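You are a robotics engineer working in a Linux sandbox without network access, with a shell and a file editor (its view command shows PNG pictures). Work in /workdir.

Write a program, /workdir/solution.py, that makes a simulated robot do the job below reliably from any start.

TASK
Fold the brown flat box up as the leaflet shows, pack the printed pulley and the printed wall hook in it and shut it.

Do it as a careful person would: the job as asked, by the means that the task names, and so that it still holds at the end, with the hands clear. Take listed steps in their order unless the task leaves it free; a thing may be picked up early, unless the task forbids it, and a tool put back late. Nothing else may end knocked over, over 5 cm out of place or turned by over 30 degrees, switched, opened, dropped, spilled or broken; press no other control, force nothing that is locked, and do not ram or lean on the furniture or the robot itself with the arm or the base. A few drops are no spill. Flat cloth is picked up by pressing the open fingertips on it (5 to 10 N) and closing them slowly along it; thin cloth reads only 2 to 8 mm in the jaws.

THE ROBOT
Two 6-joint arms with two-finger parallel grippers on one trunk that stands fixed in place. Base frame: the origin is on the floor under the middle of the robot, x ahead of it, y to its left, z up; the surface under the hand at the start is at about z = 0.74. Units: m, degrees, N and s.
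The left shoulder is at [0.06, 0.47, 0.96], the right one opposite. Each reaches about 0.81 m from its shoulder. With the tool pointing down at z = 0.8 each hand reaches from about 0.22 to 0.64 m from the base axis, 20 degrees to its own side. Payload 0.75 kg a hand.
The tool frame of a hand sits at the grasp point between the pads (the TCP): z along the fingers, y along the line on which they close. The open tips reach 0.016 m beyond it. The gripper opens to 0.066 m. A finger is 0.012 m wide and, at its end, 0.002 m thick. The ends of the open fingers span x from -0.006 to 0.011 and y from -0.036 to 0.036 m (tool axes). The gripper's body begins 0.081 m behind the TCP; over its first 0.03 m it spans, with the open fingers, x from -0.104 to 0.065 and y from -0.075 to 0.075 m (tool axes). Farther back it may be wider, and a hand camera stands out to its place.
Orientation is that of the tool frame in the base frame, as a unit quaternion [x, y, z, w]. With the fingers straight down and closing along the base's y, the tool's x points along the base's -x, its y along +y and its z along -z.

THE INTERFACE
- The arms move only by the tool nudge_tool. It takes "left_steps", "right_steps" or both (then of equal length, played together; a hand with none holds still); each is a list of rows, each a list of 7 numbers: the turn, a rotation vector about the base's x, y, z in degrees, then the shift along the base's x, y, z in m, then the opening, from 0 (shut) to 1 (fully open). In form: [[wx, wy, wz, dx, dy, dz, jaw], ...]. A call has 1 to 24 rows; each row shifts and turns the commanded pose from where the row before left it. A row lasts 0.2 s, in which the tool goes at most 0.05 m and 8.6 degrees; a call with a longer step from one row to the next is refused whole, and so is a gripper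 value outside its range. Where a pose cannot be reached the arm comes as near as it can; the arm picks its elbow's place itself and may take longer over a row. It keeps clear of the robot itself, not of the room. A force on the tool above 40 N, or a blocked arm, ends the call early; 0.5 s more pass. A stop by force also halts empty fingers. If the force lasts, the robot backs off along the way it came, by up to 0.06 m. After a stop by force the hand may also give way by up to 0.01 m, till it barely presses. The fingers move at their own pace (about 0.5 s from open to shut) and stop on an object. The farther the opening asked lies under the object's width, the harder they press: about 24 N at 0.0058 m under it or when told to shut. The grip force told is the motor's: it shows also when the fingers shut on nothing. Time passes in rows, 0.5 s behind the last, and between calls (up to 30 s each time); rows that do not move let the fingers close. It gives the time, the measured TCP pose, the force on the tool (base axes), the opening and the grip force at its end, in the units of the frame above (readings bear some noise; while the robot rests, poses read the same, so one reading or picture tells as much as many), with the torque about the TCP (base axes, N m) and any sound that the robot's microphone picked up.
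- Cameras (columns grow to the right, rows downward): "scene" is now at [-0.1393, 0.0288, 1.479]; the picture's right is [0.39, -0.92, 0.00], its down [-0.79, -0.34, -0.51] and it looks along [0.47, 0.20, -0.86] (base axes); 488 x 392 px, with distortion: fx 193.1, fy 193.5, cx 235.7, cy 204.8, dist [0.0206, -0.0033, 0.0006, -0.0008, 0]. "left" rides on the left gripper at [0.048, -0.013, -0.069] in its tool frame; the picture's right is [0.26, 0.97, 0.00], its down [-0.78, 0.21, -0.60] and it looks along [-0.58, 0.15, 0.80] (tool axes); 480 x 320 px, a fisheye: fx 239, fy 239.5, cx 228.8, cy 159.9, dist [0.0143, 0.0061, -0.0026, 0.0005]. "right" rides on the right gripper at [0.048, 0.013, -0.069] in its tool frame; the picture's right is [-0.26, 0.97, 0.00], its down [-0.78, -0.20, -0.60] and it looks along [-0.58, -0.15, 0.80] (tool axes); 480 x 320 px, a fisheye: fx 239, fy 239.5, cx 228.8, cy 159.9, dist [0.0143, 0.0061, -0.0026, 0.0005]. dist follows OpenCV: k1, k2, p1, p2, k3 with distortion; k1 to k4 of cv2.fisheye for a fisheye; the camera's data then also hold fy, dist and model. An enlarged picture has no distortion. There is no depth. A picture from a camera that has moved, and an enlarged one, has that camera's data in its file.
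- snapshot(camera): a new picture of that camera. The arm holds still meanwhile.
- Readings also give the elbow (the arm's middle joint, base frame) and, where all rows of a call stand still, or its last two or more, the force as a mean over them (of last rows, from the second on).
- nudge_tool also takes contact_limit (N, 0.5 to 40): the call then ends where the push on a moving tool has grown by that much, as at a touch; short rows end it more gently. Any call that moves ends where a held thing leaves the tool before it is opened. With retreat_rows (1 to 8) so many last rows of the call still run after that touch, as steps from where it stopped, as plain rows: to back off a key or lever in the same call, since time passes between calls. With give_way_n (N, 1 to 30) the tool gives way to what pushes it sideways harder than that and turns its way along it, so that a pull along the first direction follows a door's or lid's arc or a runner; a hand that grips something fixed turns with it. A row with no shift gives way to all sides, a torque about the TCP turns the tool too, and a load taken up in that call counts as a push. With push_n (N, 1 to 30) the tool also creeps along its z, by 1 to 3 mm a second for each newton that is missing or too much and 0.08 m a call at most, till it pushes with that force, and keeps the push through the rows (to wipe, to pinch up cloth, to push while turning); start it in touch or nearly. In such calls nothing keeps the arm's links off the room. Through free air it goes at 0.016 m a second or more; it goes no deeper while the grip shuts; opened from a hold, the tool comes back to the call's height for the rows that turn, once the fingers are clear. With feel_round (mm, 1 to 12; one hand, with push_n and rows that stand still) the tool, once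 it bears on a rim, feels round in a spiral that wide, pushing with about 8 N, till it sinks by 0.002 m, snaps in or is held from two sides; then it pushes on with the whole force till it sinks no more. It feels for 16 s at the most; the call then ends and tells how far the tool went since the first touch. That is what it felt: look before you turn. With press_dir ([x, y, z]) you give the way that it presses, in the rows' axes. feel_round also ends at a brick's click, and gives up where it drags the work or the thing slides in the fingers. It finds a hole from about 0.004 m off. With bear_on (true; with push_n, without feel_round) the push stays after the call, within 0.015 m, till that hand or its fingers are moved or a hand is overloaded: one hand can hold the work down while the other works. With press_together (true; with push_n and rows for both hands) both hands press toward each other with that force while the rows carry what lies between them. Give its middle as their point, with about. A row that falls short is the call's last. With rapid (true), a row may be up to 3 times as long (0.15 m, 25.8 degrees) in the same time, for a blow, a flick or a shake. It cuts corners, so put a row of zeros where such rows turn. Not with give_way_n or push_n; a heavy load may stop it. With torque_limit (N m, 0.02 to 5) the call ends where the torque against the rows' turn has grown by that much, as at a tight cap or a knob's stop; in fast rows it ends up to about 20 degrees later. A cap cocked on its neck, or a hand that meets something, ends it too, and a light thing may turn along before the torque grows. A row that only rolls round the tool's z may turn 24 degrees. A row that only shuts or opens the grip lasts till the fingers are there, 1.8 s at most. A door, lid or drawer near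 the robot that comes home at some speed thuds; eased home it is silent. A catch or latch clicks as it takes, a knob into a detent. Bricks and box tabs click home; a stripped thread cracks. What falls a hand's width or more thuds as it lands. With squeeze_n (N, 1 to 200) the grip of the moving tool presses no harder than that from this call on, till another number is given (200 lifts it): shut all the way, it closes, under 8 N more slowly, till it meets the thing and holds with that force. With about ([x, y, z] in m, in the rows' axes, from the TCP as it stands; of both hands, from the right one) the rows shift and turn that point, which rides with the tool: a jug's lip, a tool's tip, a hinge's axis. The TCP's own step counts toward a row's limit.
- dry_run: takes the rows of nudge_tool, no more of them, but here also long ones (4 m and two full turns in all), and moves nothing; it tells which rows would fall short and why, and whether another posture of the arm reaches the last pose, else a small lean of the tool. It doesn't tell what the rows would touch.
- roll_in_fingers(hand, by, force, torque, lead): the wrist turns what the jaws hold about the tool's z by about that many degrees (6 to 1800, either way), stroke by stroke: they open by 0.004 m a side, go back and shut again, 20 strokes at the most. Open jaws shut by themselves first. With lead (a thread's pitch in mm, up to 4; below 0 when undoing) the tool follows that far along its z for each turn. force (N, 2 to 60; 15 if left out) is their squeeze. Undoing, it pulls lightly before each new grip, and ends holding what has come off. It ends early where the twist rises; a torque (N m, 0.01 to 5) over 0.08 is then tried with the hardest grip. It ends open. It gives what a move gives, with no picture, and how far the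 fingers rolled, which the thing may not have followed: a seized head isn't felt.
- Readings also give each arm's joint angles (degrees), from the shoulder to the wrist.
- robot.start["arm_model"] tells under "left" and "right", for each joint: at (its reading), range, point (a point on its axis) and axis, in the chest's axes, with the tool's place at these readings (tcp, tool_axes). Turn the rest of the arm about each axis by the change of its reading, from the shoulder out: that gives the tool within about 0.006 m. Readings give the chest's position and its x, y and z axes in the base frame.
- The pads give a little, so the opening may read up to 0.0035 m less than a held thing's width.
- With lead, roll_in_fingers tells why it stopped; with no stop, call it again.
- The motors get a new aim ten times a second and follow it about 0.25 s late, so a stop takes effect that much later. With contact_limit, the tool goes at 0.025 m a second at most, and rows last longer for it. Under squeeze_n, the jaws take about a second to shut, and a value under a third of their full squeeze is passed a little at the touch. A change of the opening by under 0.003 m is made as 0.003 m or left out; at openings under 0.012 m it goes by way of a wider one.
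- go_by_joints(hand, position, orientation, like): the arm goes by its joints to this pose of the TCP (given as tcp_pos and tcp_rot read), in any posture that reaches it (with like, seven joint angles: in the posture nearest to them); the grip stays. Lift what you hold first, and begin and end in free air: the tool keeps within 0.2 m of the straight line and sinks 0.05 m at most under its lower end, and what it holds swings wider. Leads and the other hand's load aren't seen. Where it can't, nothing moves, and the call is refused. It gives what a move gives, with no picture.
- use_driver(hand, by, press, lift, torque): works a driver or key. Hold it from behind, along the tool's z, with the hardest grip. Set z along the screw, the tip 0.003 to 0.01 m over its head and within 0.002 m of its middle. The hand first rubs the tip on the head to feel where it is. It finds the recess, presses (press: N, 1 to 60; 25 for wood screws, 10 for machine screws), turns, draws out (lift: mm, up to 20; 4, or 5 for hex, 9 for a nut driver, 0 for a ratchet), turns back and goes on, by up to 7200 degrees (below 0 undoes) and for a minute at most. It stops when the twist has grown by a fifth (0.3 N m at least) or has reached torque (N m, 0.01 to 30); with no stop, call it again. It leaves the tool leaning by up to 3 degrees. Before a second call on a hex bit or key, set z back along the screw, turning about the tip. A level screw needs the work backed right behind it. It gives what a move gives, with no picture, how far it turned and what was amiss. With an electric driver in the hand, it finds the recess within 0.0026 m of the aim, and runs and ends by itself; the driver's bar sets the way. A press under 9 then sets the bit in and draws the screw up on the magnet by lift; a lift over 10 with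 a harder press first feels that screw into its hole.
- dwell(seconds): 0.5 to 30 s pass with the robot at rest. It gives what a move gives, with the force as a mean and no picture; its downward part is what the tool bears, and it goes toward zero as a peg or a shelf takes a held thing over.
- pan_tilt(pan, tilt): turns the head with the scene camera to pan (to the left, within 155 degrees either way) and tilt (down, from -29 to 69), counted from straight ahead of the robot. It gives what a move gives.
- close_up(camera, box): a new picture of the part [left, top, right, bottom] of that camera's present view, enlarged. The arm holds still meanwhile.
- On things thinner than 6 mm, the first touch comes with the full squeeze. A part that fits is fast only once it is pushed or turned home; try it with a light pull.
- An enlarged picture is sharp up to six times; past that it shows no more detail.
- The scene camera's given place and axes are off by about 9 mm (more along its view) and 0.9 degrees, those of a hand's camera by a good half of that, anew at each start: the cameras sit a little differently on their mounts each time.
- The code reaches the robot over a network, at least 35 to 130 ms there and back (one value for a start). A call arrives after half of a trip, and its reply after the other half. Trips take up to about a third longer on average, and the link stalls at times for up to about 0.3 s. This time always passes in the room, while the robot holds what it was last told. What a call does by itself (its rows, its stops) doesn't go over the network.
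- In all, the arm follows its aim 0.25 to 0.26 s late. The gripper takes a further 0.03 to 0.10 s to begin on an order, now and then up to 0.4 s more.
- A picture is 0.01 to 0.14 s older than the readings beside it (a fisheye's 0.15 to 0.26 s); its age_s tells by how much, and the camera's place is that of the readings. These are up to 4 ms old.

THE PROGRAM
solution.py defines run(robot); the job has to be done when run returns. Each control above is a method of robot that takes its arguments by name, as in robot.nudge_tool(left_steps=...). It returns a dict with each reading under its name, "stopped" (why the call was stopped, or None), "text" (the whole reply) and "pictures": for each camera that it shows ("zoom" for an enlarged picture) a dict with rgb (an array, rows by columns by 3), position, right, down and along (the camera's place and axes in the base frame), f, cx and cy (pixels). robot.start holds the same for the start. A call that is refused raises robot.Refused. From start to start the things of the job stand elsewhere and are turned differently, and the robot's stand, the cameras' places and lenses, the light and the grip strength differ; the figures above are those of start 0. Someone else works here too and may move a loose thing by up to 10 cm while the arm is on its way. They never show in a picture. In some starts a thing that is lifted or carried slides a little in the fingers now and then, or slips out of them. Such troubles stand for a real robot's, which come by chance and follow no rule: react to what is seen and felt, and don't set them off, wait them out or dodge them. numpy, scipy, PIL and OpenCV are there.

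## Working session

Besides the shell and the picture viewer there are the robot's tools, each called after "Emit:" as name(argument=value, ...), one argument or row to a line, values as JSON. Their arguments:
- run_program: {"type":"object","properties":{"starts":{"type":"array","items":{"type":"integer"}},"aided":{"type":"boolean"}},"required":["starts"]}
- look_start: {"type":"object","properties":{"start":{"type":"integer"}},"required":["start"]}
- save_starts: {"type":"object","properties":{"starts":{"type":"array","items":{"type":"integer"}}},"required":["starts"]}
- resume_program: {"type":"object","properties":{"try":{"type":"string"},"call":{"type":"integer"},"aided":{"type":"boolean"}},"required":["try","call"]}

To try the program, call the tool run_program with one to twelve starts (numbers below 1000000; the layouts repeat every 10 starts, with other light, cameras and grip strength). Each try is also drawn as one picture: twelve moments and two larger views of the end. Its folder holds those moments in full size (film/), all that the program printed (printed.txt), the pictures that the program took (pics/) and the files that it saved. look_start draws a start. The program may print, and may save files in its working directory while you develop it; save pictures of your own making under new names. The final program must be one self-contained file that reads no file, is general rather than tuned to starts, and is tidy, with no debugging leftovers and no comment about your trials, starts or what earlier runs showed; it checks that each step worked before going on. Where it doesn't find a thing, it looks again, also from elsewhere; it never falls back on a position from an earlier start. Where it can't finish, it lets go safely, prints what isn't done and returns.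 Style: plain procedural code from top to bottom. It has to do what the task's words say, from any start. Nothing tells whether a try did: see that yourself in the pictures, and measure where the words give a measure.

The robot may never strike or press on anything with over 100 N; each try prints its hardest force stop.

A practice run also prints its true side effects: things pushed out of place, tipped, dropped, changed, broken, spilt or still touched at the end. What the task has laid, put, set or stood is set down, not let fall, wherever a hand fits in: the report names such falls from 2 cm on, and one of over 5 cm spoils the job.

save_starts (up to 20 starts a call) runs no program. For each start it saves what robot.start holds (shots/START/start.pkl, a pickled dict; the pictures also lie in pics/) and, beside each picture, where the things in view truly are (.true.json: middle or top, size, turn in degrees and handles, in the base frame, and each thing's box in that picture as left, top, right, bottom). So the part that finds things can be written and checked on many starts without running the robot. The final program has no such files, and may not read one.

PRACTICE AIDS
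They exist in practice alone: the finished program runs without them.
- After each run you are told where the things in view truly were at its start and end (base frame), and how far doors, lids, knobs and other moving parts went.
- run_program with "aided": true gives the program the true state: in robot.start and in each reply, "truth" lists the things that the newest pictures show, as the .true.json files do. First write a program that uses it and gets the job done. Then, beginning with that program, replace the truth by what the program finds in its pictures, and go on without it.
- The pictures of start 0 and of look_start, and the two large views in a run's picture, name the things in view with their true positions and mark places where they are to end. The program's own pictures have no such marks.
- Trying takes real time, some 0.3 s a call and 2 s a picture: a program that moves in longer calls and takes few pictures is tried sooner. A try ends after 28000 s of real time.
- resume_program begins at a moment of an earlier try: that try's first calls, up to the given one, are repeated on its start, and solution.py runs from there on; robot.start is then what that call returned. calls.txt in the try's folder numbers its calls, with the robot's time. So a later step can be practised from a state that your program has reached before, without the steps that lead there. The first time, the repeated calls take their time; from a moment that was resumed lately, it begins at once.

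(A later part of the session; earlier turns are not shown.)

View /tmp/all.png

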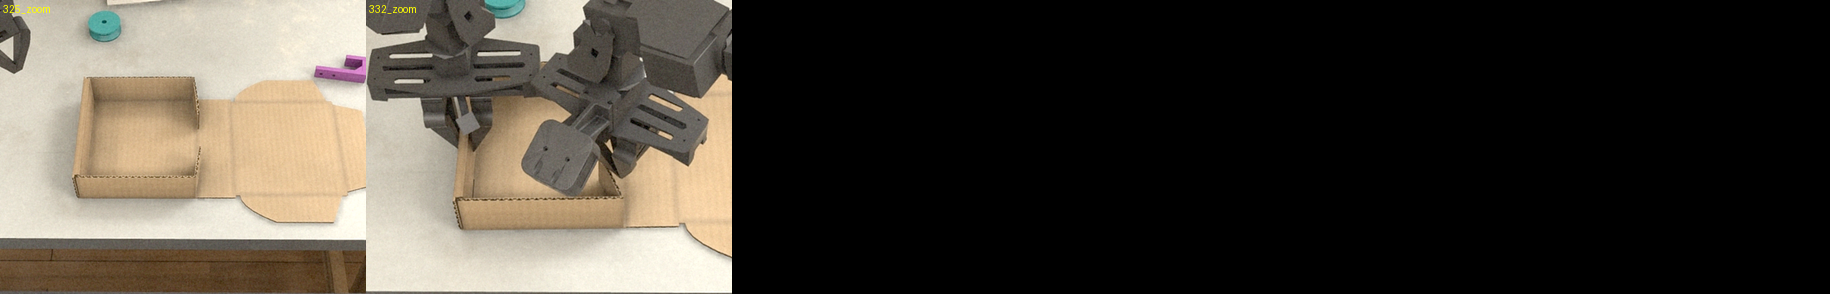

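```bash
cd /workdir; ls; wc -l src/*.py dev/*.py; cat src/a_kin.py src/b_move.py
```

```text
dev
pics
runs
shots
solution.py
src
start0
   97 src/a_kin.py
  152 src/b_move.py
   84 src/c_model.py
  299 src/d_see.py
  259 src/e_fold.py
   72 dev/dbg.py
   90 dev/geo.py
  240 dev/lib.py
   13 dev/off.py
   17 dev/sheet.py
   28 dev/t1.py
   27 dev/t2.py
   48 dev/t3.py
   22 dev/t4.py
   22 dev/t5.py
    6 dev/t6.py
   13 dev/t7.py
    4 dev/t8.py
 1493 total
import re

import cv2
import numpy as np
from scipy.optimize import least_squares
from scipy.spatial.transform import Rotation

HANDS = ('left', 'right')
TABLE = 0.74
UP = np.array([0.0, 0.0, 1.0])

# What the program knows at the moment: readings, commands, calibration, the box's pose and folds.
S = {}


class Failed(Exception):
    """A step that could not be done."""


# ---------------------------------------------------------------- geometry and arm kinematics

SHOULDER = {'left': np.array([0.06, 0.47, 0.96]), 'right': np.array([0.06, -0.47, 0.96])}
TOOL_LENGTH = 0.1997
TOOL_IN_WRIST = np.array([[0.0, 0, 1], [0, 1, 0], [-1, 0, 0]])
JOINT_LOW = np.array([-170, -100, 17, -170, 8, -171])
JOINT_HIGH = np.array([170, 68.5, 170, 170, 122, 171])


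def unit(v):
    v = np.asarray(v, float)
    return v / np.linalg.norm(v)


def turn(degrees):
    return Rotation.from_rotvec(np.asarray(degrees, float), degrees=True).as_matrix()


def turn_of(R):
    return Rotation.from_matrix(R).as_rotvec(degrees=True)


def rx(a):
    c, s = np.cos(np.radians(a)), np.sin(np.radians(a))
    return np.array([[1, 0, 0], [0, c, -s], [0, s, c]])


def ry(a):
    c, s = np.cos(np.radians(a)), np.sin(np.radians(a))
    return np.array([[c, 0, s], [0, 1, 0], [-s, 0, c]])


def rz(a):
    c, s = np.cos(np.radians(a)), np.sin(np.radians(a))
    return np.array([[c, -s, 0], [s, c, 0], [0, 0, 1]])


def heading(v):
    return np.degrees(np.arctan2(v[1], v[0]))


def tool(azimuth, tilt, roll=0.0):
    """Tool axes: fingers tilted from straight down toward the azimuth, rolled about themselves."""
    return rz(azimuth) @ ry(-tilt) @ np.diag([-1.0, 1, -1]) @ rz(roll)


def forward(hand, q):
    base = rz(q[0])
    forearm = base @ ry(q[1] + q[2] - 90)
    wrist = SHOULDER[hand] + base @ ry(q[1]) @ [0.06, 0, 0.3] + 0.3 * forearm[:, 0]
    R = forearm @ rx(q[3]) @ ry(q[4]) @ rx(q[5]) @ TOOL_IN_WRIST
    return wrist + TOOL_LENGTH * R[:, 2], R


def inverse(hand, p, R):
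    w = p - TOOL_LENGTH * R[:, 2] - SHOULDER[hand]
    upper, offset = np.hypot(0.3, 0.06), np.degrees(np.arctan2(0.06, 0.3))
    bend = np.arccos(np.clip((w @ w - upper ** 2 - 0.09) / (0.6 * upper), -1, 1))
    lean = np.arctan2(np.hypot(w[0], w[1]), w[2]) - np.arctan2(0.3 * np.sin(bend), upper + 0.3 * np.cos(bend))
    q = [heading(w), np.degrees(lean) - offset, np.degrees(bend) + offset]
    M = (rz(q[0]) @ ry(q[1] + q[2] - 90)).T @ R @ TOOL_IN_WRIST.T
    wrist = [np.arctan2(M[1, 0], -M[2, 0]), np.arccos(np.clip(M[0, 0], -1, 1)), np.arctan2(M[0, 1], M[0, 2])]
    return np.array([*q, *np.degrees(wrist)])


def leverage(hand, q, point=np.zeros(3)):
    """How a point of the tool moves with each joint (m per radian), one row for each joint."""
    def place(q):
        p, R = forward(hand, q)
        return p + R @ point

    return np.array([place(q + step) - place(q) for step in 0.001 * np.eye(6)]) / np.radians(0.001)


def joint_margin(q):
    return min((q - JOINT_LOW).min(), (JOINT_HIGH - q).min())


# ---------------------------------------------------------------- moving the arms

# Each joint sticks within a band around its command (degrees), sags under the arm's weight and yields to
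# a load (degrees per N m). The commands lead by that much.
BAND = np.array([0.13, 1.08, 0.39, 0.14, 0.18, 0.16])
SAG = np.array([0, 2.2, 1.2, 2.0, 0.4, 0])
YIELD = np.array([0.35, 0.41, 0.23, 1.4, 0.6, 1.4])
OPENING = 0.066
TIP = np.array([0.0025, 0.0, 0.015])
TIP_CORNER = np.array([0.0085, 0.033, 0.015])


def note(reply):
    if 'clock' in reply:
        S['reading'] = reply
    return reply


def read_pose(hand):
    r = S['reading']
    return np.array(r[hand + '_tcp_pos']), Rotation.from_quat(r[hand + '_tcp_rot']).as_matrix()


def read_joints(hand):
    return inverse(hand, *read_pose(hand))


def true_pose(hand):
    return forward(hand, read_joints(hand) + S['zero'][hand])


def gap(hand):
    return S['reading'][hand + '_finger_gap']


def command_for(hand, q, way):
    return forward(hand, q + SAG * leverage(hand, q)[:, 2] + [0, -0.24, 0, 0, 0, 0] + BAND * way)


def hold_joints(hand, q):
    """Make these joint angles the place from which the next move is reckoned."""
    S['aim'][hand], S['goal'][hand] = q, (*forward(hand, q + S['zero'][hand]), np.zeros(3))


def learn_command(hand, gain=0.2):
    """After a move through free air, the readings tell where the command really stands."""
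    p, R = S['command'][hand]
    p1, R1 = command_for(hand, read_joints(hand), S['way'][hand])
    S['command'][hand] = (p + gain * (p1 - p), turn(gain * turn_of(R1 @ R.T)) @ R)


def joints_for(hand, p, R, point=np.zeros(3)):
    return inverse(hand, p - R @ point, R) - S['zero'][hand]


def rows_to(targets):
    """The rows that take each hand's command to {hand: (joints, opening)}."""
    steps = {}
    for hand, (q, opening) in targets.items():
        S['way'][hand] = np.clip(S['way'][hand] + (q - S['aim'][hand]) / 0.1, -1, 1)
        p, R = command_for(hand, q, S['way'][hand])
        p0, R0 = S['command'][hand]
        steps[hand] = np.r_[turn_of(R @ R0.T), p - p0]
        S['aim'][hand], S['command'][hand], S['opening'][hand] = q, (p, R), opening
    n = 1 + int(max(max(np.linalg.norm(s[:3]) / 8.55, np.linalg.norm(s[3:]) / 0.0499) for s in steps.values()))
    return [{hand: [float(v) for v in (*(step / n), np.clip(S['opening'][hand] / OPENING, 0, 1))] for hand, step in steps.items()}] * n


def play(tracks, rest=0, **options):
    """Run {hand: [(joints, opening), ...]} and return the replies' text. A stop by force raises Failed."""
    length = max(len(track) for track in tracks.values()) + rest
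    text, i, rows, before = '', 0, [], {}
    while i < length or rows:
        while i < length and len(rows) < 24:
            before[i] = dict(S['aim']), dict(S['way'])
            rows += [(i, row) for row in rows_to({hand: track[min(i, len(track) - 1)] for hand, track in tracks.items()})]
            i += 1
        reply = note(S['robot'].nudge_tool(**{hand + '_steps': [row[hand] for _, row in rows[:24]] for hand in tracks}, **options))
        text += reply['text']
        if not reply['stopped']:
            rows = rows[24:]
            continue
        # A stop sets the commands of both hands to where they stand.
        for hand in HANDS:
            S['command'][hand] = read_pose(hand)
            if hand in tracks:
                S['way'][hand] = np.zeros(6)
                learn_command(hand, 0.4)
        slipped = re.search(r'row (\d+).*left the tool', reply['stopped'])
        if not slipped:
            for hand in HANDS:
                S['way'][hand] = np.zeros(6)
                hold_joints(hand, read_joints(hand))
            raise Failed('a move was stopped: ' + reply['stopped'])
        i, rows = rows[min(int(slipped.group(1)), len(rows)) - 1][0], []
        S['aim'], S['way'] = before[i]
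        tracks = {hand: tracks.get(hand, [(S['aim'][hand], S['opening'][hand])]) for hand in HANDS}
    return text


def swing(targets, opening=None, rest=2):
    """Move through free air by the joints: {hand: joints}."""
    tracks = {}
    for hand, q in targets.items():
        q0 = S['aim'][hand]
        (p0, R0), (p1, R1) = forward(hand, q0), forward(hand, q)
        n = 1 + int(max(np.linalg.norm(p1 - p0) / 0.035, np.linalg.norm(turn_of(R1 @ R0.T)) / 7.5, np.abs(q - q0).max() / 9))
        tracks[hand] = [(q0 + (q - q0) * (i + 1) / n, S['opening'][hand] if opening is None else opening) for i in range(n)]
    play(tracks, rest=rest)
    for hand, q in targets.items():
        learn_command(hand)
        hold_joints(hand, q)


def way(p=None, R=None, opening=None, push=(0, 0, 0), speed=0.01):
    """A waypoint: the place of a point of the tool, the tool's axes, the opening and the force to push with."""
    return dict(p=p, R=R, opening=opening, push=np.asarray(push, float), speed=speed)


def line_track(hand, ways, point=TIP):
    """Straight lines of a point of the tool through the waypoints; what they leave out stays as it was."""
    p0, R0, push0 = S['goal'][hand]
    p0, opening0, track = p0 + R0 @ point, S['opening'][hand], []
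    for w in ways:
        p, R, opening = (old if w[key] is None else w[key] for key, old in (('p', p0), ('R', R0), ('opening', opening0)))
        spun = turn_of(R @ R0.T)
        travel = np.linalg.norm(p - p0) + 0.002 * np.linalg.norm(w['push'] - push0)
        n = 1 + int(max(travel, 0.0015 * np.linalg.norm(spun), 0.5 * abs(opening - opening0)) / w['speed'])
        for t in np.arange(1, n + 1) / n:
            q = joints_for(hand, p0 + t * (p - p0), turn(t * spun) @ R0, point)
            if joint_margin(q) < -1.5:
                raise Failed('a place is out of the %s arm\'s reach' % hand)
            track.append((q + YIELD * (leverage(hand, q, point) @ (push0 + t * (w['push'] - push0))), opening0 + t * (opening - opening0)))
        p0, R0, opening0, push0 = p, R, opening, w['push']
    S['goal'][hand] = (p0 - R0 @ point, R0, push0)
    return track


def line(hand, ways, point=TIP, rest=0, **options):
    return play({hand: line_track(hand, ways, point)}, rest=rest, **options)


def tip_at(hand, point=TIP):
    p, R = true_pose(hand)
    return p + R @ point


def park_joints(hand):
    side = 1 if hand == 'left' else -1
    return inverse(hand, np.array([0.40, 0.40 * side, 1.02]), tool(0, 10))
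```

```bash
cd /workdir; cat src/c_model.py src/d_see.py
```

```text
# ---------------------------------------------------------------- the box as hinged panels
# Box frame: origin under the middle of the bottom, X toward the far side wall, Y toward the front wall, Z up.

def blank_panels():
    """name: (parent, a point of the crease, its axis, outline), all in the flat blank."""
    def mirrored(half):
        return half + [(-x, y) for x, y in half[::-1]]

    panels = {
        'bottom': (None, None, None, mirrored([(.0815, -.0767), (.0815, .0767)])),
        'front': ('bottom', (0, .0767), (1, 0), mirrored([(.082, .0767), (.082, .125)])),
        'top': ('front', (0, .125), (1, 0), mirrored([(.0785, .125), (.0785, .1316)])),
        'inner': ('top', (0, .1316), (1, 0),
                  mirrored([(.0785, .1316), (.0757, .178), (.062, .178), (.060, .181), (.029, .181), (.027, .178)])),
        'back': ('bottom', (0, -.0767), (-1, 0), mirrored([(.0805, -.1247), (.0805, -.0767)])),
        'lid': ('back', (0, -.1247), (-1, 0), mirrored([(.077, -.2676), (.077, -.1247)])),
        'flap': ('lid', (0, -.2676), (-1, 0), mirrored([(.060, -.308), (.0715, -.2676)]))}
    side = [(.0815, -.0735), (.129, -.0735), (.129, .0735), (.0815, .0735)]
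    front_ear = [(.084, .0735), (.127, .0735), (.127, .1135), (.117, .1333), (.084, .1333)]
    back_ear = [(.084, -.129), (.117, -.129), (.127, -.109), (.127, -.0735), (.084, -.0735)]
    wing = [(.077, -.2615), (.116, -.246), (.116, -.1755), (.109, -.161), (.101, -.149), (.092, -.139),
            (.084, -.1335), (.077, -.1315)]
    for where, s in (('far', 1), ('near', -1)):
        for name, parent, point, axis, outline in (
                ('side', 'bottom', (s * .0815, 0), (0, -s), side),
                ('front ear', where + ' side', (0, .0735), (1, 0), front_ear),
                ('back ear', where + ' side', (0, -.0735), (-1, 0), back_ear),
                ('wing', 'lid', (s * .077, 0), (0, -s), wing)):
            panels[where + ' ' + name] = (parent, point, axis, [(s * x, y) for x, y in outline][::s])
    return panels


PANELS = blank_panels()
THICK = 0.003


def cut_edges(step=0.005):
    """Points (x, y, outward nx, ny) along each panel's share of the blank's outline."""
    outlines = {name: np.array(panel[3], 'float32') for name, panel in PANELS.items()}
    edges = {}
    for name, outline in outlines.items():
        points = []
        for a, b in zip(outline, np.roll(outline, -1, 0)):
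            along = unit(b - a)
            out = np.array([along[1], -along[0]])
            n = int(np.linalg.norm(b - a) / step)
            for i in range(n):
                p = a + (b - a) * (i + 0.5) / n
                beyond = tuple(float(v) for v in 1000 * (p + 0.005 * out))
                if all(cv2.pointPolygonTest(1000 * o, beyond, False) < 0 for o in outlines.values()):
                    points.append([*p, *out])
        edges[name] = np.array(points).reshape(-1, 4)
    return edges


CUT_EDGES = cut_edges()


def panel_frames(folds):
    """For each panel the turn and shift that take it from the flat blank to where these folds put it."""
    frames = {'bottom': (np.eye(3), np.zeros(3))}
    for name, (parent, point, axis, _) in PANELS.items():
        if parent:
            R = turn(np.array([*axis, 0.0]) * folds.get(name, 0))
            c = np.array([*point, THICK / 2])
            A, a = frames[parent]
            frames[name] = (A @ R, A @ (c - R @ c) + a)
    return frames


def from_box(points, pose=None):
    x, y, yaw = S['box'] if pose is None else pose
    return np.asarray(points, float) @ rz(yaw).T + [x, y, TABLE]


def to_box(points):
    x, y, yaw = S['box']
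    return (np.asarray(points, float) - [x, y, TABLE]) @ rz(yaw)


def box_tool(azimuth, tilt, roll=0.0):
    return tool(S['box'][2] + azimuth, tilt, roll)


# ---------------------------------------------------------------- cameras

def camera_axes(pic):
    return np.column_stack([pic['right'], pic['down'], pic['along']])


def placed(pic, position, axes):
    return dict(pic, position=position, right=axes[:, 0], down=axes[:, 1], along=axes[:, 2])


def nudged(pic, x):
    """The picture with its camera shifted by x[:3] (mm) and turned by x[3:] (degrees)."""
    return placed(pic, pic['position'] + np.asarray(x[:3]) / 1000, turn(x[3:]) @ camera_axes(pic))


def on_hand(pic, zero, mount):
    """A hand camera's picture, placed by the joints' zeros and the mount's error."""
    hand, (p0, R0) = pic['hand'], pic['read']
    p, R = forward(hand, inverse(hand, p0, R0) + zero)
    return placed(pic, p + R @ (R0.T @ (pic['told'][0] - p0) + mount[:3] / 1000), R @ turn(mount[3:]) @ R0.T @ pic['told'][1])


def corrected(pic):
    if 'hand' in pic:
        return on_hand(pic, S['zero'][pic['hand']], S['mount'][pic['hand']])
    return nudged(placed(pic, *pic['told']), S['mount']['scene'])


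def take(camera, box=None):
    """A picture, or an enlarged part of one, with its camera where the calibration puts it."""
    if box is None:
        pic = note(S['robot'].snapshot(camera=camera))['pictures'][camera]
    else:
        pic = note(S['robot'].close_up(camera=camera, box=[int(round(v)) for v in box]))['pictures']['zoom']
    pic = dict(pic, told=(np.array(pic['position']), camera_axes(pic)))
    if camera in HANDS:
        pic.update(hand=camera, read=read_pose(camera))
    return corrected(pic)


def close_look(centre, half):
    """The scene camera's enlarged view of what lies within about `half` of a point."""
    scene = corrected(S['scene'])
    u, v = project(scene, centre)[0]
    k = half * scene['f'] / ((centre - scene['position']) @ scene['along'])
    height, width = scene['rgb'].shape[:2]
    wide = k * width / height
    u, v = np.clip(u, wide, width - wide), np.clip(v, k, height - k)
    return take('scene', [u - wide, v - k, u + wide, v + k])


def project(pic, points):
    x, y, z = ((np.atleast_2d(points) - pic['position']) @ camera_axes(pic)).T
    k = pic.get('dist')
    if pic.get('model') == 'fisheye':
        r = np.hypot(x, y) + 1e-12
        t = np.arctan2(r, z)
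        s = t * (1 + k[0] * t ** 2 + k[1] * t ** 4 + k[2] * t ** 6 + k[3] * t ** 8) / r
        a, b = x * s, y * s
    else:
        z = np.maximum(z, 1e-4)
        a, b = x / z, y / z
        if k is not None:
            r2 = a * a + b * b
            s = 1 + k[0] * r2 + k[1] * r2 ** 2 + k[4] * r2 ** 3
            a, b = (a * s + 2 * k[2] * a * b + k[3] * (r2 + 2 * a * a),
                    b * s + k[2] * (r2 + 2 * b * b) + 2 * k[3] * a * b)
    return np.column_stack([pic['cx'] + pic['f'] * a, pic['cy'] + pic.get('fy', pic['f']) * b])


def sample(image, uv):
    uv = np.clip(uv, -1e4, 1e4).astype('float32')
    return cv2.remap(image, uv[..., 0], uv[..., 1], cv2.INTER_LINEAR, borderValue=(np.nan,) * 4)


def top_view(pic, xs, ys, z):
    """The picture's colours on a level grid (rows along x, columns along y)."""
    X, Y = np.meshgrid(xs, ys, indexing='ij')
    uv = project(pic, np.column_stack([X.ravel(), Y.ravel(), np.full(X.size, z)]))
    return sample(pic['rgb'].astype('float32'), uv.reshape(*X.shape, 2))


def brownness(pic):
    if 'brown' not in pic:
        rgb = cv2.GaussianBlur(pic['rgb'].astype('float32'), (0, 0), 0.8)
        brown = rgb[..., 0] - rgb[..., 2]
        if 'hand' in pic:
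            dark = (rgb.sum(2) < 0.3 * np.percentile(rgb.sum(2), 80)).astype('uint8')
            dark = cv2.dilate(cv2.morphologyEx(dark, cv2.MORPH_OPEN, np.ones((7, 7))), np.ones((5, 5)))
            brown[dark > 0] = np.nan
        pic['brown'] = brown
    return pic['brown']


def flat_outline(names):
    """Points on the upper cut edges of these flat panels, and points just outside them (box frame)."""
    e = np.vstack([CUT_EDGES[n] for n in names])
    points = np.column_stack([e[:, :2], np.full(len(e), THICK)])
    return points, np.column_stack([e[:, 2:], np.zeros(len(e))])


def find_outline(pic, points, outward, reach):
    """Where the card's colour ends, within `reach` pixels across each outline point: pixels, normals, found."""
    brown = brownness(pic)
    uv = project(pic, points)
    along = project(pic, points + 0.001 * np.cross(UP, outward)) - uv
    normal = np.column_stack([along[:, 1], -along[:, 0]])
    normal /= np.linalg.norm(normal, axis=1)[:, None] + 1e-9
    normal *= np.sign(((project(pic, points + 0.001 * outward) - uv) * normal).sum(1))[:, None]
    s = np.arange(-reach - 2, reach + 2.01, 0.5)
    profile = sample(brown, uv[:, None] + s[None, :, None] * normal[:, None])
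    fall, s = np.nan_to_num(profile[:, :-6] - profile[:, 6:]), s[3:-3]
    i = np.clip((fall * (1 - 0.3 * np.abs(s) / reach)).argmax(1), 1, len(s) - 2)
    a, b, c = (fall[np.arange(len(uv)), i + d] for d in (-1, 0, 1))
    offset = s[i] + 0.5 * np.clip(0.5 * (a - c) / np.minimum(a - 2 * b + c, -1e-6), -1, 1)
    found = (b > 0.25 * (np.nanpercentile(brown, 90) - np.nanpercentile(brown, 10))) & (b >= a) & (b >= c)
    return uv + offset[:, None] * normal, normal, found


def outline_errors(pic, points, match):
    pixels, normal, found = match
    return ((project(pic, points[found]) - pixels[found]) * normal[found]).sum(1)


def fit_flat(pics, names, pose, reaches):
    """The box's pose that lays these flat panels' outline on the pictures, and how many points agree."""
    points, outward = flat_outline(names)
    scale = np.array([0.001, 0.001, 0.3])
    pose = np.array(pose, float)
    for reach in reaches:
        matches = [find_outline(pic, from_box(points, pose), outward @ rz(pose[2]).T, reach) for pic in pics]

        def errors(x):
            world = from_box(points, pose + x * scale)
            return np.concatenate([outline_errors(pic, world, m) for pic, m in zip(pics, matches)] + [0.05 * x])

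        fit = least_squares(errors, np.zeros(3), loss='cauchy', f_scale=max(reach / 5, 0.7))
        pose += fit.x * scale
    return pose, int((np.abs(fit.fun[:-3]) < 1.5).sum())


def search_blank(scene):
    """The flat blank's rough pose: where its shape best covers brown and is ringed by something else."""
    cell = 0.005
    xs, ys = np.arange(-0.1, 1.05, cell), np.arange(-0.85, 0.85, cell)
    r, g, b = np.nan_to_num(top_view(scene, xs, ys, TABLE)).transpose(2, 0, 1)
    warmth = (r - b) / (r + g + b + 30)
    low, high = np.percentile(warmth[70:150, 100:240], [20, 92])
    card = (np.clip((warmth - low) / (high - low), 0, 1) * (g < r) * (g > b)).astype('float32')
    best = (-1, None)
    for yaw in range(-180, 180, 4):
        shape = np.zeros((141, 141), 'uint8')
        for panel in PANELS.values():
            corners = np.array(panel[3]) @ rz(yaw)[:2, :2].T / cell + 70
            cv2.fillPoly(shape, [np.round(corners[:, ::-1]).astype('int32')], 1)
        ring = cv2.dilate(shape, np.ones((7, 7))) - shape
        score = cv2.matchTemplate(card, (shape / shape.sum() - ring / ring.sum()).astype('float32'), cv2.TM_CCORR)
        i, j = np.unravel_index(score.argmax(), score.shape)
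        if score[i, j] > best[0]:
            best = (score[i, j], (xs[i + 70], ys[j + 70], yaw))
    return best


def locate_blank():
    for pan, tilt in ((None, None), (-15, 55), (15, 45)):
        if pan is not None:
            note(S['robot'].pan_tilt(pan=pan, tilt=tilt))
        S['scene'] = take('scene')
        score, pose = search_blank(S['scene'])
        if score > 0.3:
            pic = close_look(from_box([0, -0.06, 0], pose), 0.24)
            S['box'], agree = fit_flat([pic], PANELS, pose, (14, 8, 4))
            if agree > 100:
                return pic
    raise Failed('the flat box was not found')


def fit_camera(pic, points, outward, reaches):
    """The outline's pixels in a picture whose camera may stand well off its told place."""
    x = np.zeros(6)
    for reach in reaches:
        match = find_outline(nudged(pic, x), points, outward, reach)
        x = least_squares(lambda x: np.r_[outline_errors(nudged(pic, x), points, match), x / [15, 15, 15, 4, 4, 4] * reach / 6],
                          x, loss='cauchy', f_scale=max(reach / 5, 0.5)).x
    pixels, normal, found = match
    found[found] = np.abs(outline_errors(nudged(pic, x), points, match)) < 0.8
    return pixels, normal, found


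def calibration_views(hand):
    """Joint angles from which a hand's camera sees the blank, with the wrist turned in different ways."""
    side = 1 if hand == 'left' else -1
    centre = from_box([0, -0.05, 0])
    views = []
    for roll, tilt, lean, height in ((0, 35, 0, 0.23), (-60, 25, 30, 0.17), (-110, 30, -10, 0.21), (-40, 10, -40, 0.15),
                                     (30, 40, -35, 0.14), (100, 30, 15, 0.20), (70, 15, 45, 0.15), (0, 45, 35, 0.17)):
        bearing = heading(centre - SHOULDER[hand])
        R = tool(bearing + side * lean, tilt, side * roll)
        sight = R @ unit([-0.4, 0, 0.9])
        p = centre + sight * (height + 0.07) / min(sight[2], -0.75) - R @ [0.048, 0, -0.069]
        p[2] = TABLE + height
        p[0] = np.clip(p[0], 0.30 + 0.1 * R[0, 2], 0.52)
        for _ in range(40):
            q = joints_for(hand, p, R)
            if q[1] < 60 and q[2] > 35:
                break
            p[:2] -= 0.01 * unit((p - SHOULDER[hand])[:2])
        if joint_margin(q) > 5:
            views.append(q)
    return views


def fingertip_pixels(pics):
    """The corners of the two open fingertips in a hand's pictures: the tops of what stays dark in all of them."""
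    grey = np.median([pic['rgb'].mean(2) for pic in pics], axis=0).astype('float32')
    grey = cv2.resize(grey, None, fx=4, fy=4, interpolation=cv2.INTER_CUBIC)
    dark = cv2.morphologyEx((grey < 0.6 * np.median(grey[:400])).astype('uint8'), cv2.MORPH_OPEN, np.ones((3, 3)))
    _, labels = cv2.connectedComponents(dark)
    pixels = []
    for s, middle in zip((-1, 1), project(pics[0], finger_points(pics[0], [0.005, 0.042, -0.01]))):
        v, u = np.nonzero(labels == labels[int(4 * middle[1]), int(4 * middle[0])])
        top = np.argmin(v + 0.5 * s * u)
        pixels.append([(u[top] + 0.5) / 4 - 0.5, (v[top] + 0.5) / 4 - 0.5])
    return np.array(pixels)


def finger_points(pic, point):
    """A point of one open finger and its twin on the other, where they were when the picture was taken."""
    p, R = forward(pic['hand'], inverse(pic['hand'], *pic['read']) + S['zero'][pic['hand']])
    return p + (np.array([[1, -1, 1], [1, 1, 1]]) * point) @ R.T


def adjust_cameras(shots, tips):
    """Fit joint zeros, camera mounts and the blank's pose to the outlines and fingertips that the pictures show."""
    points, _ = flat_outline(PANELS)
    pose = S['box'].copy()
    spread = np.r_[np.tile([0.8, 0.8, 0.8, 2.5, 2.5, 4, 4, 4, 4, 0.4, 0.4, 0.4], 2), 7, 7, 9, 0.7, 0.7, 0.7]

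    def unpack(x):
        for i, hand in enumerate(HANDS):
            S['zero'][hand], S['mount'][hand] = x[12 * i:12 * i + 6], x[12 * i + 6:12 * i + 12]
        S['mount']['scene'] = x[24:30]
        S['box'] = pose + x[30:] * [0.001, 0.001, 0.3]

    def errors(x):
        unpack(x)
        return np.concatenate([outline_errors(corrected(pic), from_box(points), match)[::2] / 1.5 for pic, match in shots]
                              + [(project(corrected(pic), finger_points(pic, TIP_CORNER)) - pixels).ravel() / 0.8 for pic, pixels in tips]
                              + [x[:30] / spread, x[30:] / 30])

    start = np.r_[S['zero']['left'], S['mount']['left'], S['zero']['right'], S['mount']['right'], S['mount']['scene'], 0, 0, 0]
    unpack(least_squares(errors, start, loss='soft_l1', x_scale='jac', max_nfev=25).x)
    return [np.sqrt(np.mean(outline_errors(corrected(pic), from_box(points), match) ** 2)) for pic, match in shots]


def calibrate():
    """Use the flat blank as a target to find the joints' zeros and where the three cameras really sit."""
    points, outward = flat_outline(PANELS)
    for _ in range(4):
        before = locate_blank()
        pose = S['box'].copy()
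        pics = [before]
        for hand in HANDS:
            for q in calibration_views(hand):
                swing({hand: q}, OPENING, rest=3)
                pics.append(take(hand))
            swing({hand: park_joints(hand)})
        pics.append(locate_blank())
        if np.all(np.abs(S['box'] - pose) < [0.002, 0.002, 0.5]):
            break
    else:
        raise Failed('the flat box did not lie still')
    seen = [[pic for pic in pics if pic.get('hand') == hand] for hand in HANDS]
    tips = [(own[0], fingertip_pixels(own)) for own in seen]
    for reaches in ((40, 25, 14, 7, 3), (8, 4, 2)):
        shots = [(pic, fit_camera(corrected(pic), from_box(points), outward @ rz(S['box'][2]).T,
                                  reaches if 'hand' in pic else (6, 3))) for pic in pics]
        shots = [shot for shot in shots if shot[1][2].sum() > 50]
        errors = adjust_cameras(shots, tips)
    S['dbg'] = (pics, tips, errors)
    for hand in HANDS:
        hold_joints(hand, S['aim'][hand])
    for hand in HANDS:
        if sum(e < 2 and shot[0].get('hand') == hand for e, shot in zip(errors, shots)) < 4:
            raise Failed('the %s hand camera could not be calibrated' % hand)


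def begin(robot):
    S.clear()
    S.update(robot=robot, reading=robot.start, aim={}, goal={}, way={}, command={}, opening=dict.fromkeys(HANDS, OPENING), folds={},
             zero={hand: np.zeros(6) for hand in HANDS}, mount={camera: np.zeros(6) for camera in (*HANDS, 'scene')})
    for hand in HANDS:
        S['way'][hand] = np.array([0, 0.3, 0, 0, 0, 0])
        S['command'][hand] = command_for(hand, read_joints(hand), S['way'][hand])
        hold_joints(hand, read_joints(hand))
    swing({hand: park_joints(hand) for hand in HANDS})
    note(robot.pan_tilt(pan=0, tilt=52))
```

```bash
cd /workdir; cat src/e_fold.py
```

```text
# ---------------------------------------------------------------- holding, shifting and folding

P = {'ears': lambda e: ((0, -e * 0.042), 90 * e, 32, 180, 0.012), 'front': ((0, -0.034), 90, 32, 180, 0.012), 'eartilt': 22}
SIDE = {'left': 1, 'right': -1}
OTHER = {'left': 'right', 'right': 'left'}
END = np.array([0.0025, 0.0, 0.016])
HEEL = np.array([0.0085, 0.0, 0.016])


def wait(seconds):
    note(S['robot'].dwell(seconds=seconds))


def box_vector(v):
    return rz(S['box'][2]) @ np.asarray(v, float)


def leaned(R, outward, degrees):
    """The tool leant so that its body hangs out along a direction of the box."""
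    return turn(degrees * np.cross(UP, box_vector(outward))) @ R


def pad(R, outward, opening, point=END):
    """The tip of the finger that stands farther out along a direction of the box."""
    return point + [0, np.sign(R[:, 1] @ box_vector(outward)) * opening / 2, 0]


def fly(hand, p, R, point=END, opening=None, height=0.11):
    """Rise, cross over at a safe height and come down to a place."""
    now = S['goal'][hand][0] + S['goal'][hand][1] @ END
    if now[2] < TABLE + height:
        line(hand, [way(np.r_[now[:2], TABLE + height], speed=0.025)], END)
    swing({hand: joints_for(hand, np.r_[p[:2], max(p[2], TABLE + height)], R, point)}, opening, rest=0)
    line(hand, [way(p, speed=0.025)], point)


def stand_back(*hands):
    for hand in hands:
        now = S['goal'][hand][0] + S['goal'][hand][1] @ END
        if now[2] < TABLE + 0.11:
            line(hand, [way(np.r_[now[:2], TABLE + 0.11], speed=0.025)], END)
    swing({hand: inverse(hand, np.array([0.38, 0.27 * SIDE[hand] - 0.07, 0.98]), tool(-60 * SIDE[hand], 10)) for hand in hands}, OPENING)


def heel(R):
    """The middle between the fingertips' lowest corners."""
    return np.array([0.0085 if R[2, 0] < 0 else -0.003, 0.0, 0.016])


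def hold(hand, place, azimuth, tilt, roll=0, opening=OPENING, force=6):
    """Hold the card down with the fingertips."""
    point = heel(box_tool(azimuth, tilt, roll))
    fly(hand, from_box([*place, 0.02]), box_tool(azimuth, tilt, roll), point, opening)
    line(hand, [way(from_box([*place, THICK])), way(push=-force * UP)], point, rest=1)


def let_go(hand):
    point = heel(S['goal'][hand][1])
    p = tip_at(hand, point)
    line(hand, [way(p, speed=0.008), way(p + 0.02 * UP)], point)


def together(ways, point):
    """Both hands go through their waypoints in step."""
    tracks = {hand: line_track(hand, ways[hand], point) for hand in ways}
    n = max(len(track) for track in tracks.values())
    for hand, track in tracks.items():
        table = np.array([[*S['aim'][hand], S['opening'][hand]]] + [[*q, opening] for q, opening in track])
        steps = np.column_stack([np.interp(np.linspace(0, 1, n + 1)[1:], np.linspace(0, 1, len(table)), column) for column in table.T])
        tracks[hand] = [(step[:6], step[6]) for step in steps]
    return play(tracks, rest=1)


def shift_box(pose):
    """Slide the box to a pose, with one hand on its bottom and one on its lid."""
    places = {'left': (0, 0.02), 'right': (0, -0.19)}
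    tools = {}
    for hand, place in places.items():
        ends = [(from_box([*place, 0], at) - SHOULDER[hand])[:2] for at in (S['box'], pose)]
        tools[hand] = tool(heading(sum(ends)), np.clip(300 * (max(map(np.linalg.norm, ends)) - 0.55), 10, 38))
        fly(hand, from_box([*place, 0.02]), tools[hand], HEEL, 0.008)
    together({hand: [way(from_box([*place, THICK])), way(push=-4 * UP)] for hand, place in places.items()}, HEEL)
    S['box'] = np.array(pose, float)
    goals = {hand: from_box([*place, THICK]) for hand, place in places.items()}
    together({hand: [way(goal, push=-4 * UP, speed=0.012)] for hand, goal in goals.items()}, HEEL)
    together({hand: [way(goal + (goal - tip_at(hand, HEEL)) * [1, 1, 0], push=-4 * UP)] for hand, goal in goals.items()}, HEEL)
    together({hand: [way(tip_at(hand, HEEL)), way(tip_at(hand, HEEL) + 0.02 * UP)] for hand in HANDS}, HEEL)
    stand_back(*HANDS)
    locate()


def pry(hand, edge, outward, azimuth, tilt=0, angle=24):
    """Raise a flat panel's cut edge: nip it against a fingertip that stands on the card, and roll over that tip."""
    edge, outward = np.array([*edge, 0.0]), np.array([*outward, 0.0])
    upright = box_tool(azimuth, tilt)
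    point = HEEL if tilt else END

    def nip(inward, height, roll, opening, force):
        R = leaned(upright, -outward, roll)
        inner = from_box(edge - inward * outward + height * UP)
        return way(inner + R @ (point - pad(R, -outward, opening, point)), R, opening, -force * UP, 0.008)

    first = nip(0.060, 0.02, -3, OPENING, 0)
    fly(hand, first['p'], first['R'], point, OPENING)
    line(hand, [nip(0.060, 0.004, -3, OPENING, 0), nip(0.060, 0.004, -2.5, OPENING, 8)], point, rest=1)
    line(hand, [nip(0.054, 0.004, -2.5, 0.050, 8)], point, rest=3)
    line(hand, [nip(0.054, 0.004, angle, 0.045, 8)], point, rest=1)
    held = S['reading'][hand + '_grasp_force'] > 3
    wait(4)
    line(hand, [nip(0.054, 0.004, angle, 0.045, 1), nip(0.056, 0.006, angle, OPENING, 0), nip(0.056, 0.04, angle, OPENING, 0)], point)
    return held


def sweep(hand, crease, outward, width, azimuth, tilt, lean, angle, name):
    """Get a fingertip under a raised edge, push the panel over to an angle and hold it there while the crease sets."""
    crease, outward = np.array([*crease, THICK / 2]), np.array([*outward, 0.0])
    R = leaned(box_tool(azimuth, tilt), outward, lean)
    tip = pad(R, outward, OPENING, HEEL)

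    def arc(a, force, radius=width - 0.009):
        along, normal = (np.cos(np.radians(b)) * outward + np.sin(np.radians(b)) * UP for b in (a, a + 90))
        return way(from_box(crease + radius * along - 0.0015 * normal), push=force * box_vector(normal))

    outside = from_box(crease + (width + 0.008) * outward)
    fly(hand, outside + 0.015 * UP, R, tip, OPENING)
    line(hand, [way(outside, speed=0.006), arc(4, 0)], tip)
    line(hand, [arc(a, min(a / 25, 3)) for a in np.linspace(15, angle, 9)], tip, rest=1)
    wait(8)
    line(hand, [arc(a, 0) for a in np.linspace(angle - 15, 0.6 * angle - 20, 4)], tip)
    S['folds'][name] = 0.6 * angle


def fold_side(s):
    where = 'far' if s > 0 else 'near'
    pry('right', (s * 0.129, -0.055), (s, 0), 90, angle=28)
    stand_back('right')
    locate()
    hold('left', (-s * 0.015, 0.05), -90, 30)
    sweep('right', (s * 0.0815, -0.045), (s, 0), 0.0475, 90, 22 if s < 0 else 28, 18 if s < 0 else 12, 135, where + ' side')
    let_go('left')
    stand_back(*HANDS)
    locate()


def fold_ear(hand, s):
    """Take an ear by its faces, turn it round its crease and hold it there while the crease sets."""
    e = SIDE[hand]

    def at(angle, height=0.031, opening=None):
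        along = np.array([-s * np.sin(np.radians(angle)), e * np.cos(np.radians(angle)), 0])
        return way(from_box([s * 0.085, e * 0.0735, height] + 0.034 * along), box_tool(heading(-along), 0), opening, speed=0.012)

    first = at(0)
    fly(hand, first['p'], first['R'], END, 0.03)
    line(hand, [at(0, opening=0)], END, rest=2)
    most = 100
    while most < 128 and joint_margin(joints_for(hand, at(most)['p'], at(most)['R'], END)) > 3:
        most += 1
    line(hand, [at(a) for a in np.linspace(12, most, 12)], END)
    wait(8)
    rest = 0.6 * most
    line(hand, [at(a) for a in np.linspace(most - 12, rest, 4)] + [at(rest, opening=0.025), at(rest, 0.065)], END)
    S['folds'][('far ' if s > 0 else 'near ') + ('front ear' if e > 0 else 'back ear')] = rest


def fold_ears(hand):
    e = SIDE[hand]
    hold(OTHER[hand], *P['ears'](e))
    for s in (-1, 1):
        fold_ear(hand, s)
    let_go(OTHER[hand])
    stand_back(*HANDS)
    locate()


def on_panel(name, point, folds):
    """Where a point of the flat blank gets to with these folds."""
    A, a = panel_frames(folds)[name]
    return from_box(A @ np.asarray(point, float) + a)


def on_inner_wall(along, wall, over):
    """A point of the inner wall's outer face and the way into the card there (box frame), for these two bends."""
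    inner = max(min(over / 2, 10), over - 90)
    A, a = panel_frames({'front': wall, 'top': over - inner, 'inner': inner})['inner']
    return A @ [0.0, 0.1316 + along, 0] + a, A[:, 2]


def curl_front():
    """Raise the front wall by the inner wall's end, and bend the two creases at its top in."""
    def at(along, wall, over, force=0.0):
        p, normal = on_inner_wall(along, wall, over)
        return way(from_box(p), push=force * box_vector(normal), speed=0.006)

    R = leaned(box_tool(0, 0), (0, 1, 0), 35)
    tip = pad(R, (0, 1, 0), OPENING)
    fly('left', from_box([0, 0.187, 0.015]), R, tip, OPENING)
    line('left', [way(from_box([0, 0.187, 0.0015]), speed=0.006), at(0.037, 1, 4)], tip)
    line('left', [at(0.036, *w) for w in ((10, 15, 0.3), (24, 22, 0.8), (38, 25, 1.3), (52, 25, 1.7), (66, 25, 2), (80, 25, 2),
                                          (92, 30, 3), (93, 45, 3.5), (93, 60, 3), (93, 70, 2))], tip)
    wait(6)
    line('left', [at(0.036, 80, 55), at(0.036, 65, 48), at(0.036, 50, 40), at(0.04, 35, 35)], tip)
    S['folds'].update(front=54, top=20, inner=18)


def lock_front():
    """The right hand draws both sides upright by the back ears; the left one rolls the inner wall down till its tabs click."""
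    def span(wall, over, outside, height, inward, down):
        front, back = on_inner_wall(0.035, wall, over)[0], np.array([0, 0.0767 + outside, height])
        lean = np.degrees(np.arctan2(front[2] - back[2], back[1] - front[1]))
        return way(from_box((front + back) / 2), leaned(box_tool(0, 0), (0, 1, 0), lean), np.linalg.norm(front - back),
                   box_vector([0, -inward, -down]), 0.005)

    flank = np.array([0.0185, 0, -0.012])
    fly('right', from_box([0, -0.077, 0.07]), box_tool(90, 60), flank, OPENING)
    line('right', [way(from_box([0, -0.077, 0.049])), way(push=-5 * UP)], flank, rest=1)
    line('right', [way(from_box([0, -0.075, 0.043]), opening=0.054, push=-8 * UP, speed=0.004)], flank, rest=1)
    first = span(42, 34, 0.092, 0.050, 0, 0)
    fly('left', first['p'], first['R'], END, first['opening'])
    line('left', [span(56, 40, 0.068, 0.054, 0.3, 0), span(70, 45, 0.044, 0.055, 0.8, 0)], END)
    line('right', [way(from_box([0, -0.074, 0.038]), opening=0.041, push=-9 * UP, speed=0.004)], flank, rest=1)
    line('left', [span(*w) for w in ((88, 52, 0.018, 0.048, 1.2, 1), (90, 70, 0.010, 0.037, 1, 2), (90, 92, 0.008, 0.031, 0.5, 3),
                                     (90, 110, 0.008, 0.028, 0, 3), (90, 125, 0.007, 0.025, 0, 3), (90, 140, 0.007, 0.022, 0, 2.5),
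                                     (90, 155, 0.005, 0.019, 0, 2))], END)
    line('left', [way(from_box([0, 0.0725, 0.019]), box_tool(0, 0), 0.015, -2 * UP, 0.004)], END, rest=1)
    line('left', [way(from_box([0, 0.0735, 0.018]), None, 0, -3 * UP, 0.004)], END, rest=2)
    line('left', [way(push=-14 * UP)], END, rest=2)
    line('right', [way(opening=0.0445, push=-8 * UP, speed=0.004)], flank, rest=1)
    line('left', [way(push=-14 * UP)], END, rest=10)
    line('left', [way(opening=0.045, push=-3 * UP), way(from_box([0, 0.0735, 0.075]))], END)
    swing({'left': joints_for('left', from_box([0, 0.0705, 0.07]), box_tool(-90, 0), END)}, 0.05)
    learn_command('left', 0.8)
    text = line('left', [way(from_box([0, 0.0705, 0.052]), speed=0.005), way(push=-18 * UP, speed=0.005)], END, rest=10)
    line('left', [way(from_box([0, 0.0705, 0.07]))], END)
    line('right', [way(opening=0.05, push=-3 * UP, speed=0.004)], flank)
    S['folds'].update(front=90, top=90, inner=90)
    S['folds'].update({side + ' ' + name: 90 for side in ('near', 'far') for name in ('side', 'front ear')})


def fold_front():
    pry('left', (0, 0.178), (0, 1), 0, angle=28)
    stand_back('left')
    locate()
    hold('right', *P['front'], force=8)
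    curl_front()
    let_go('right')
    stand_back(*HANDS)
    locate()
    lock_front()
    let_go('right')
    stand_back(*HANDS)


def locate():
    pic = close_look(from_box([0, -0.06, 0]), 0.2)
    frames = panel_frames(S['folds'])
    flat = [name for name in PANELS if frames[name][0][2, 2] > 0.999]
    S['box'], agree = fit_flat([pic], flat, S['box'], (14, 8, 4))
    return agree
```

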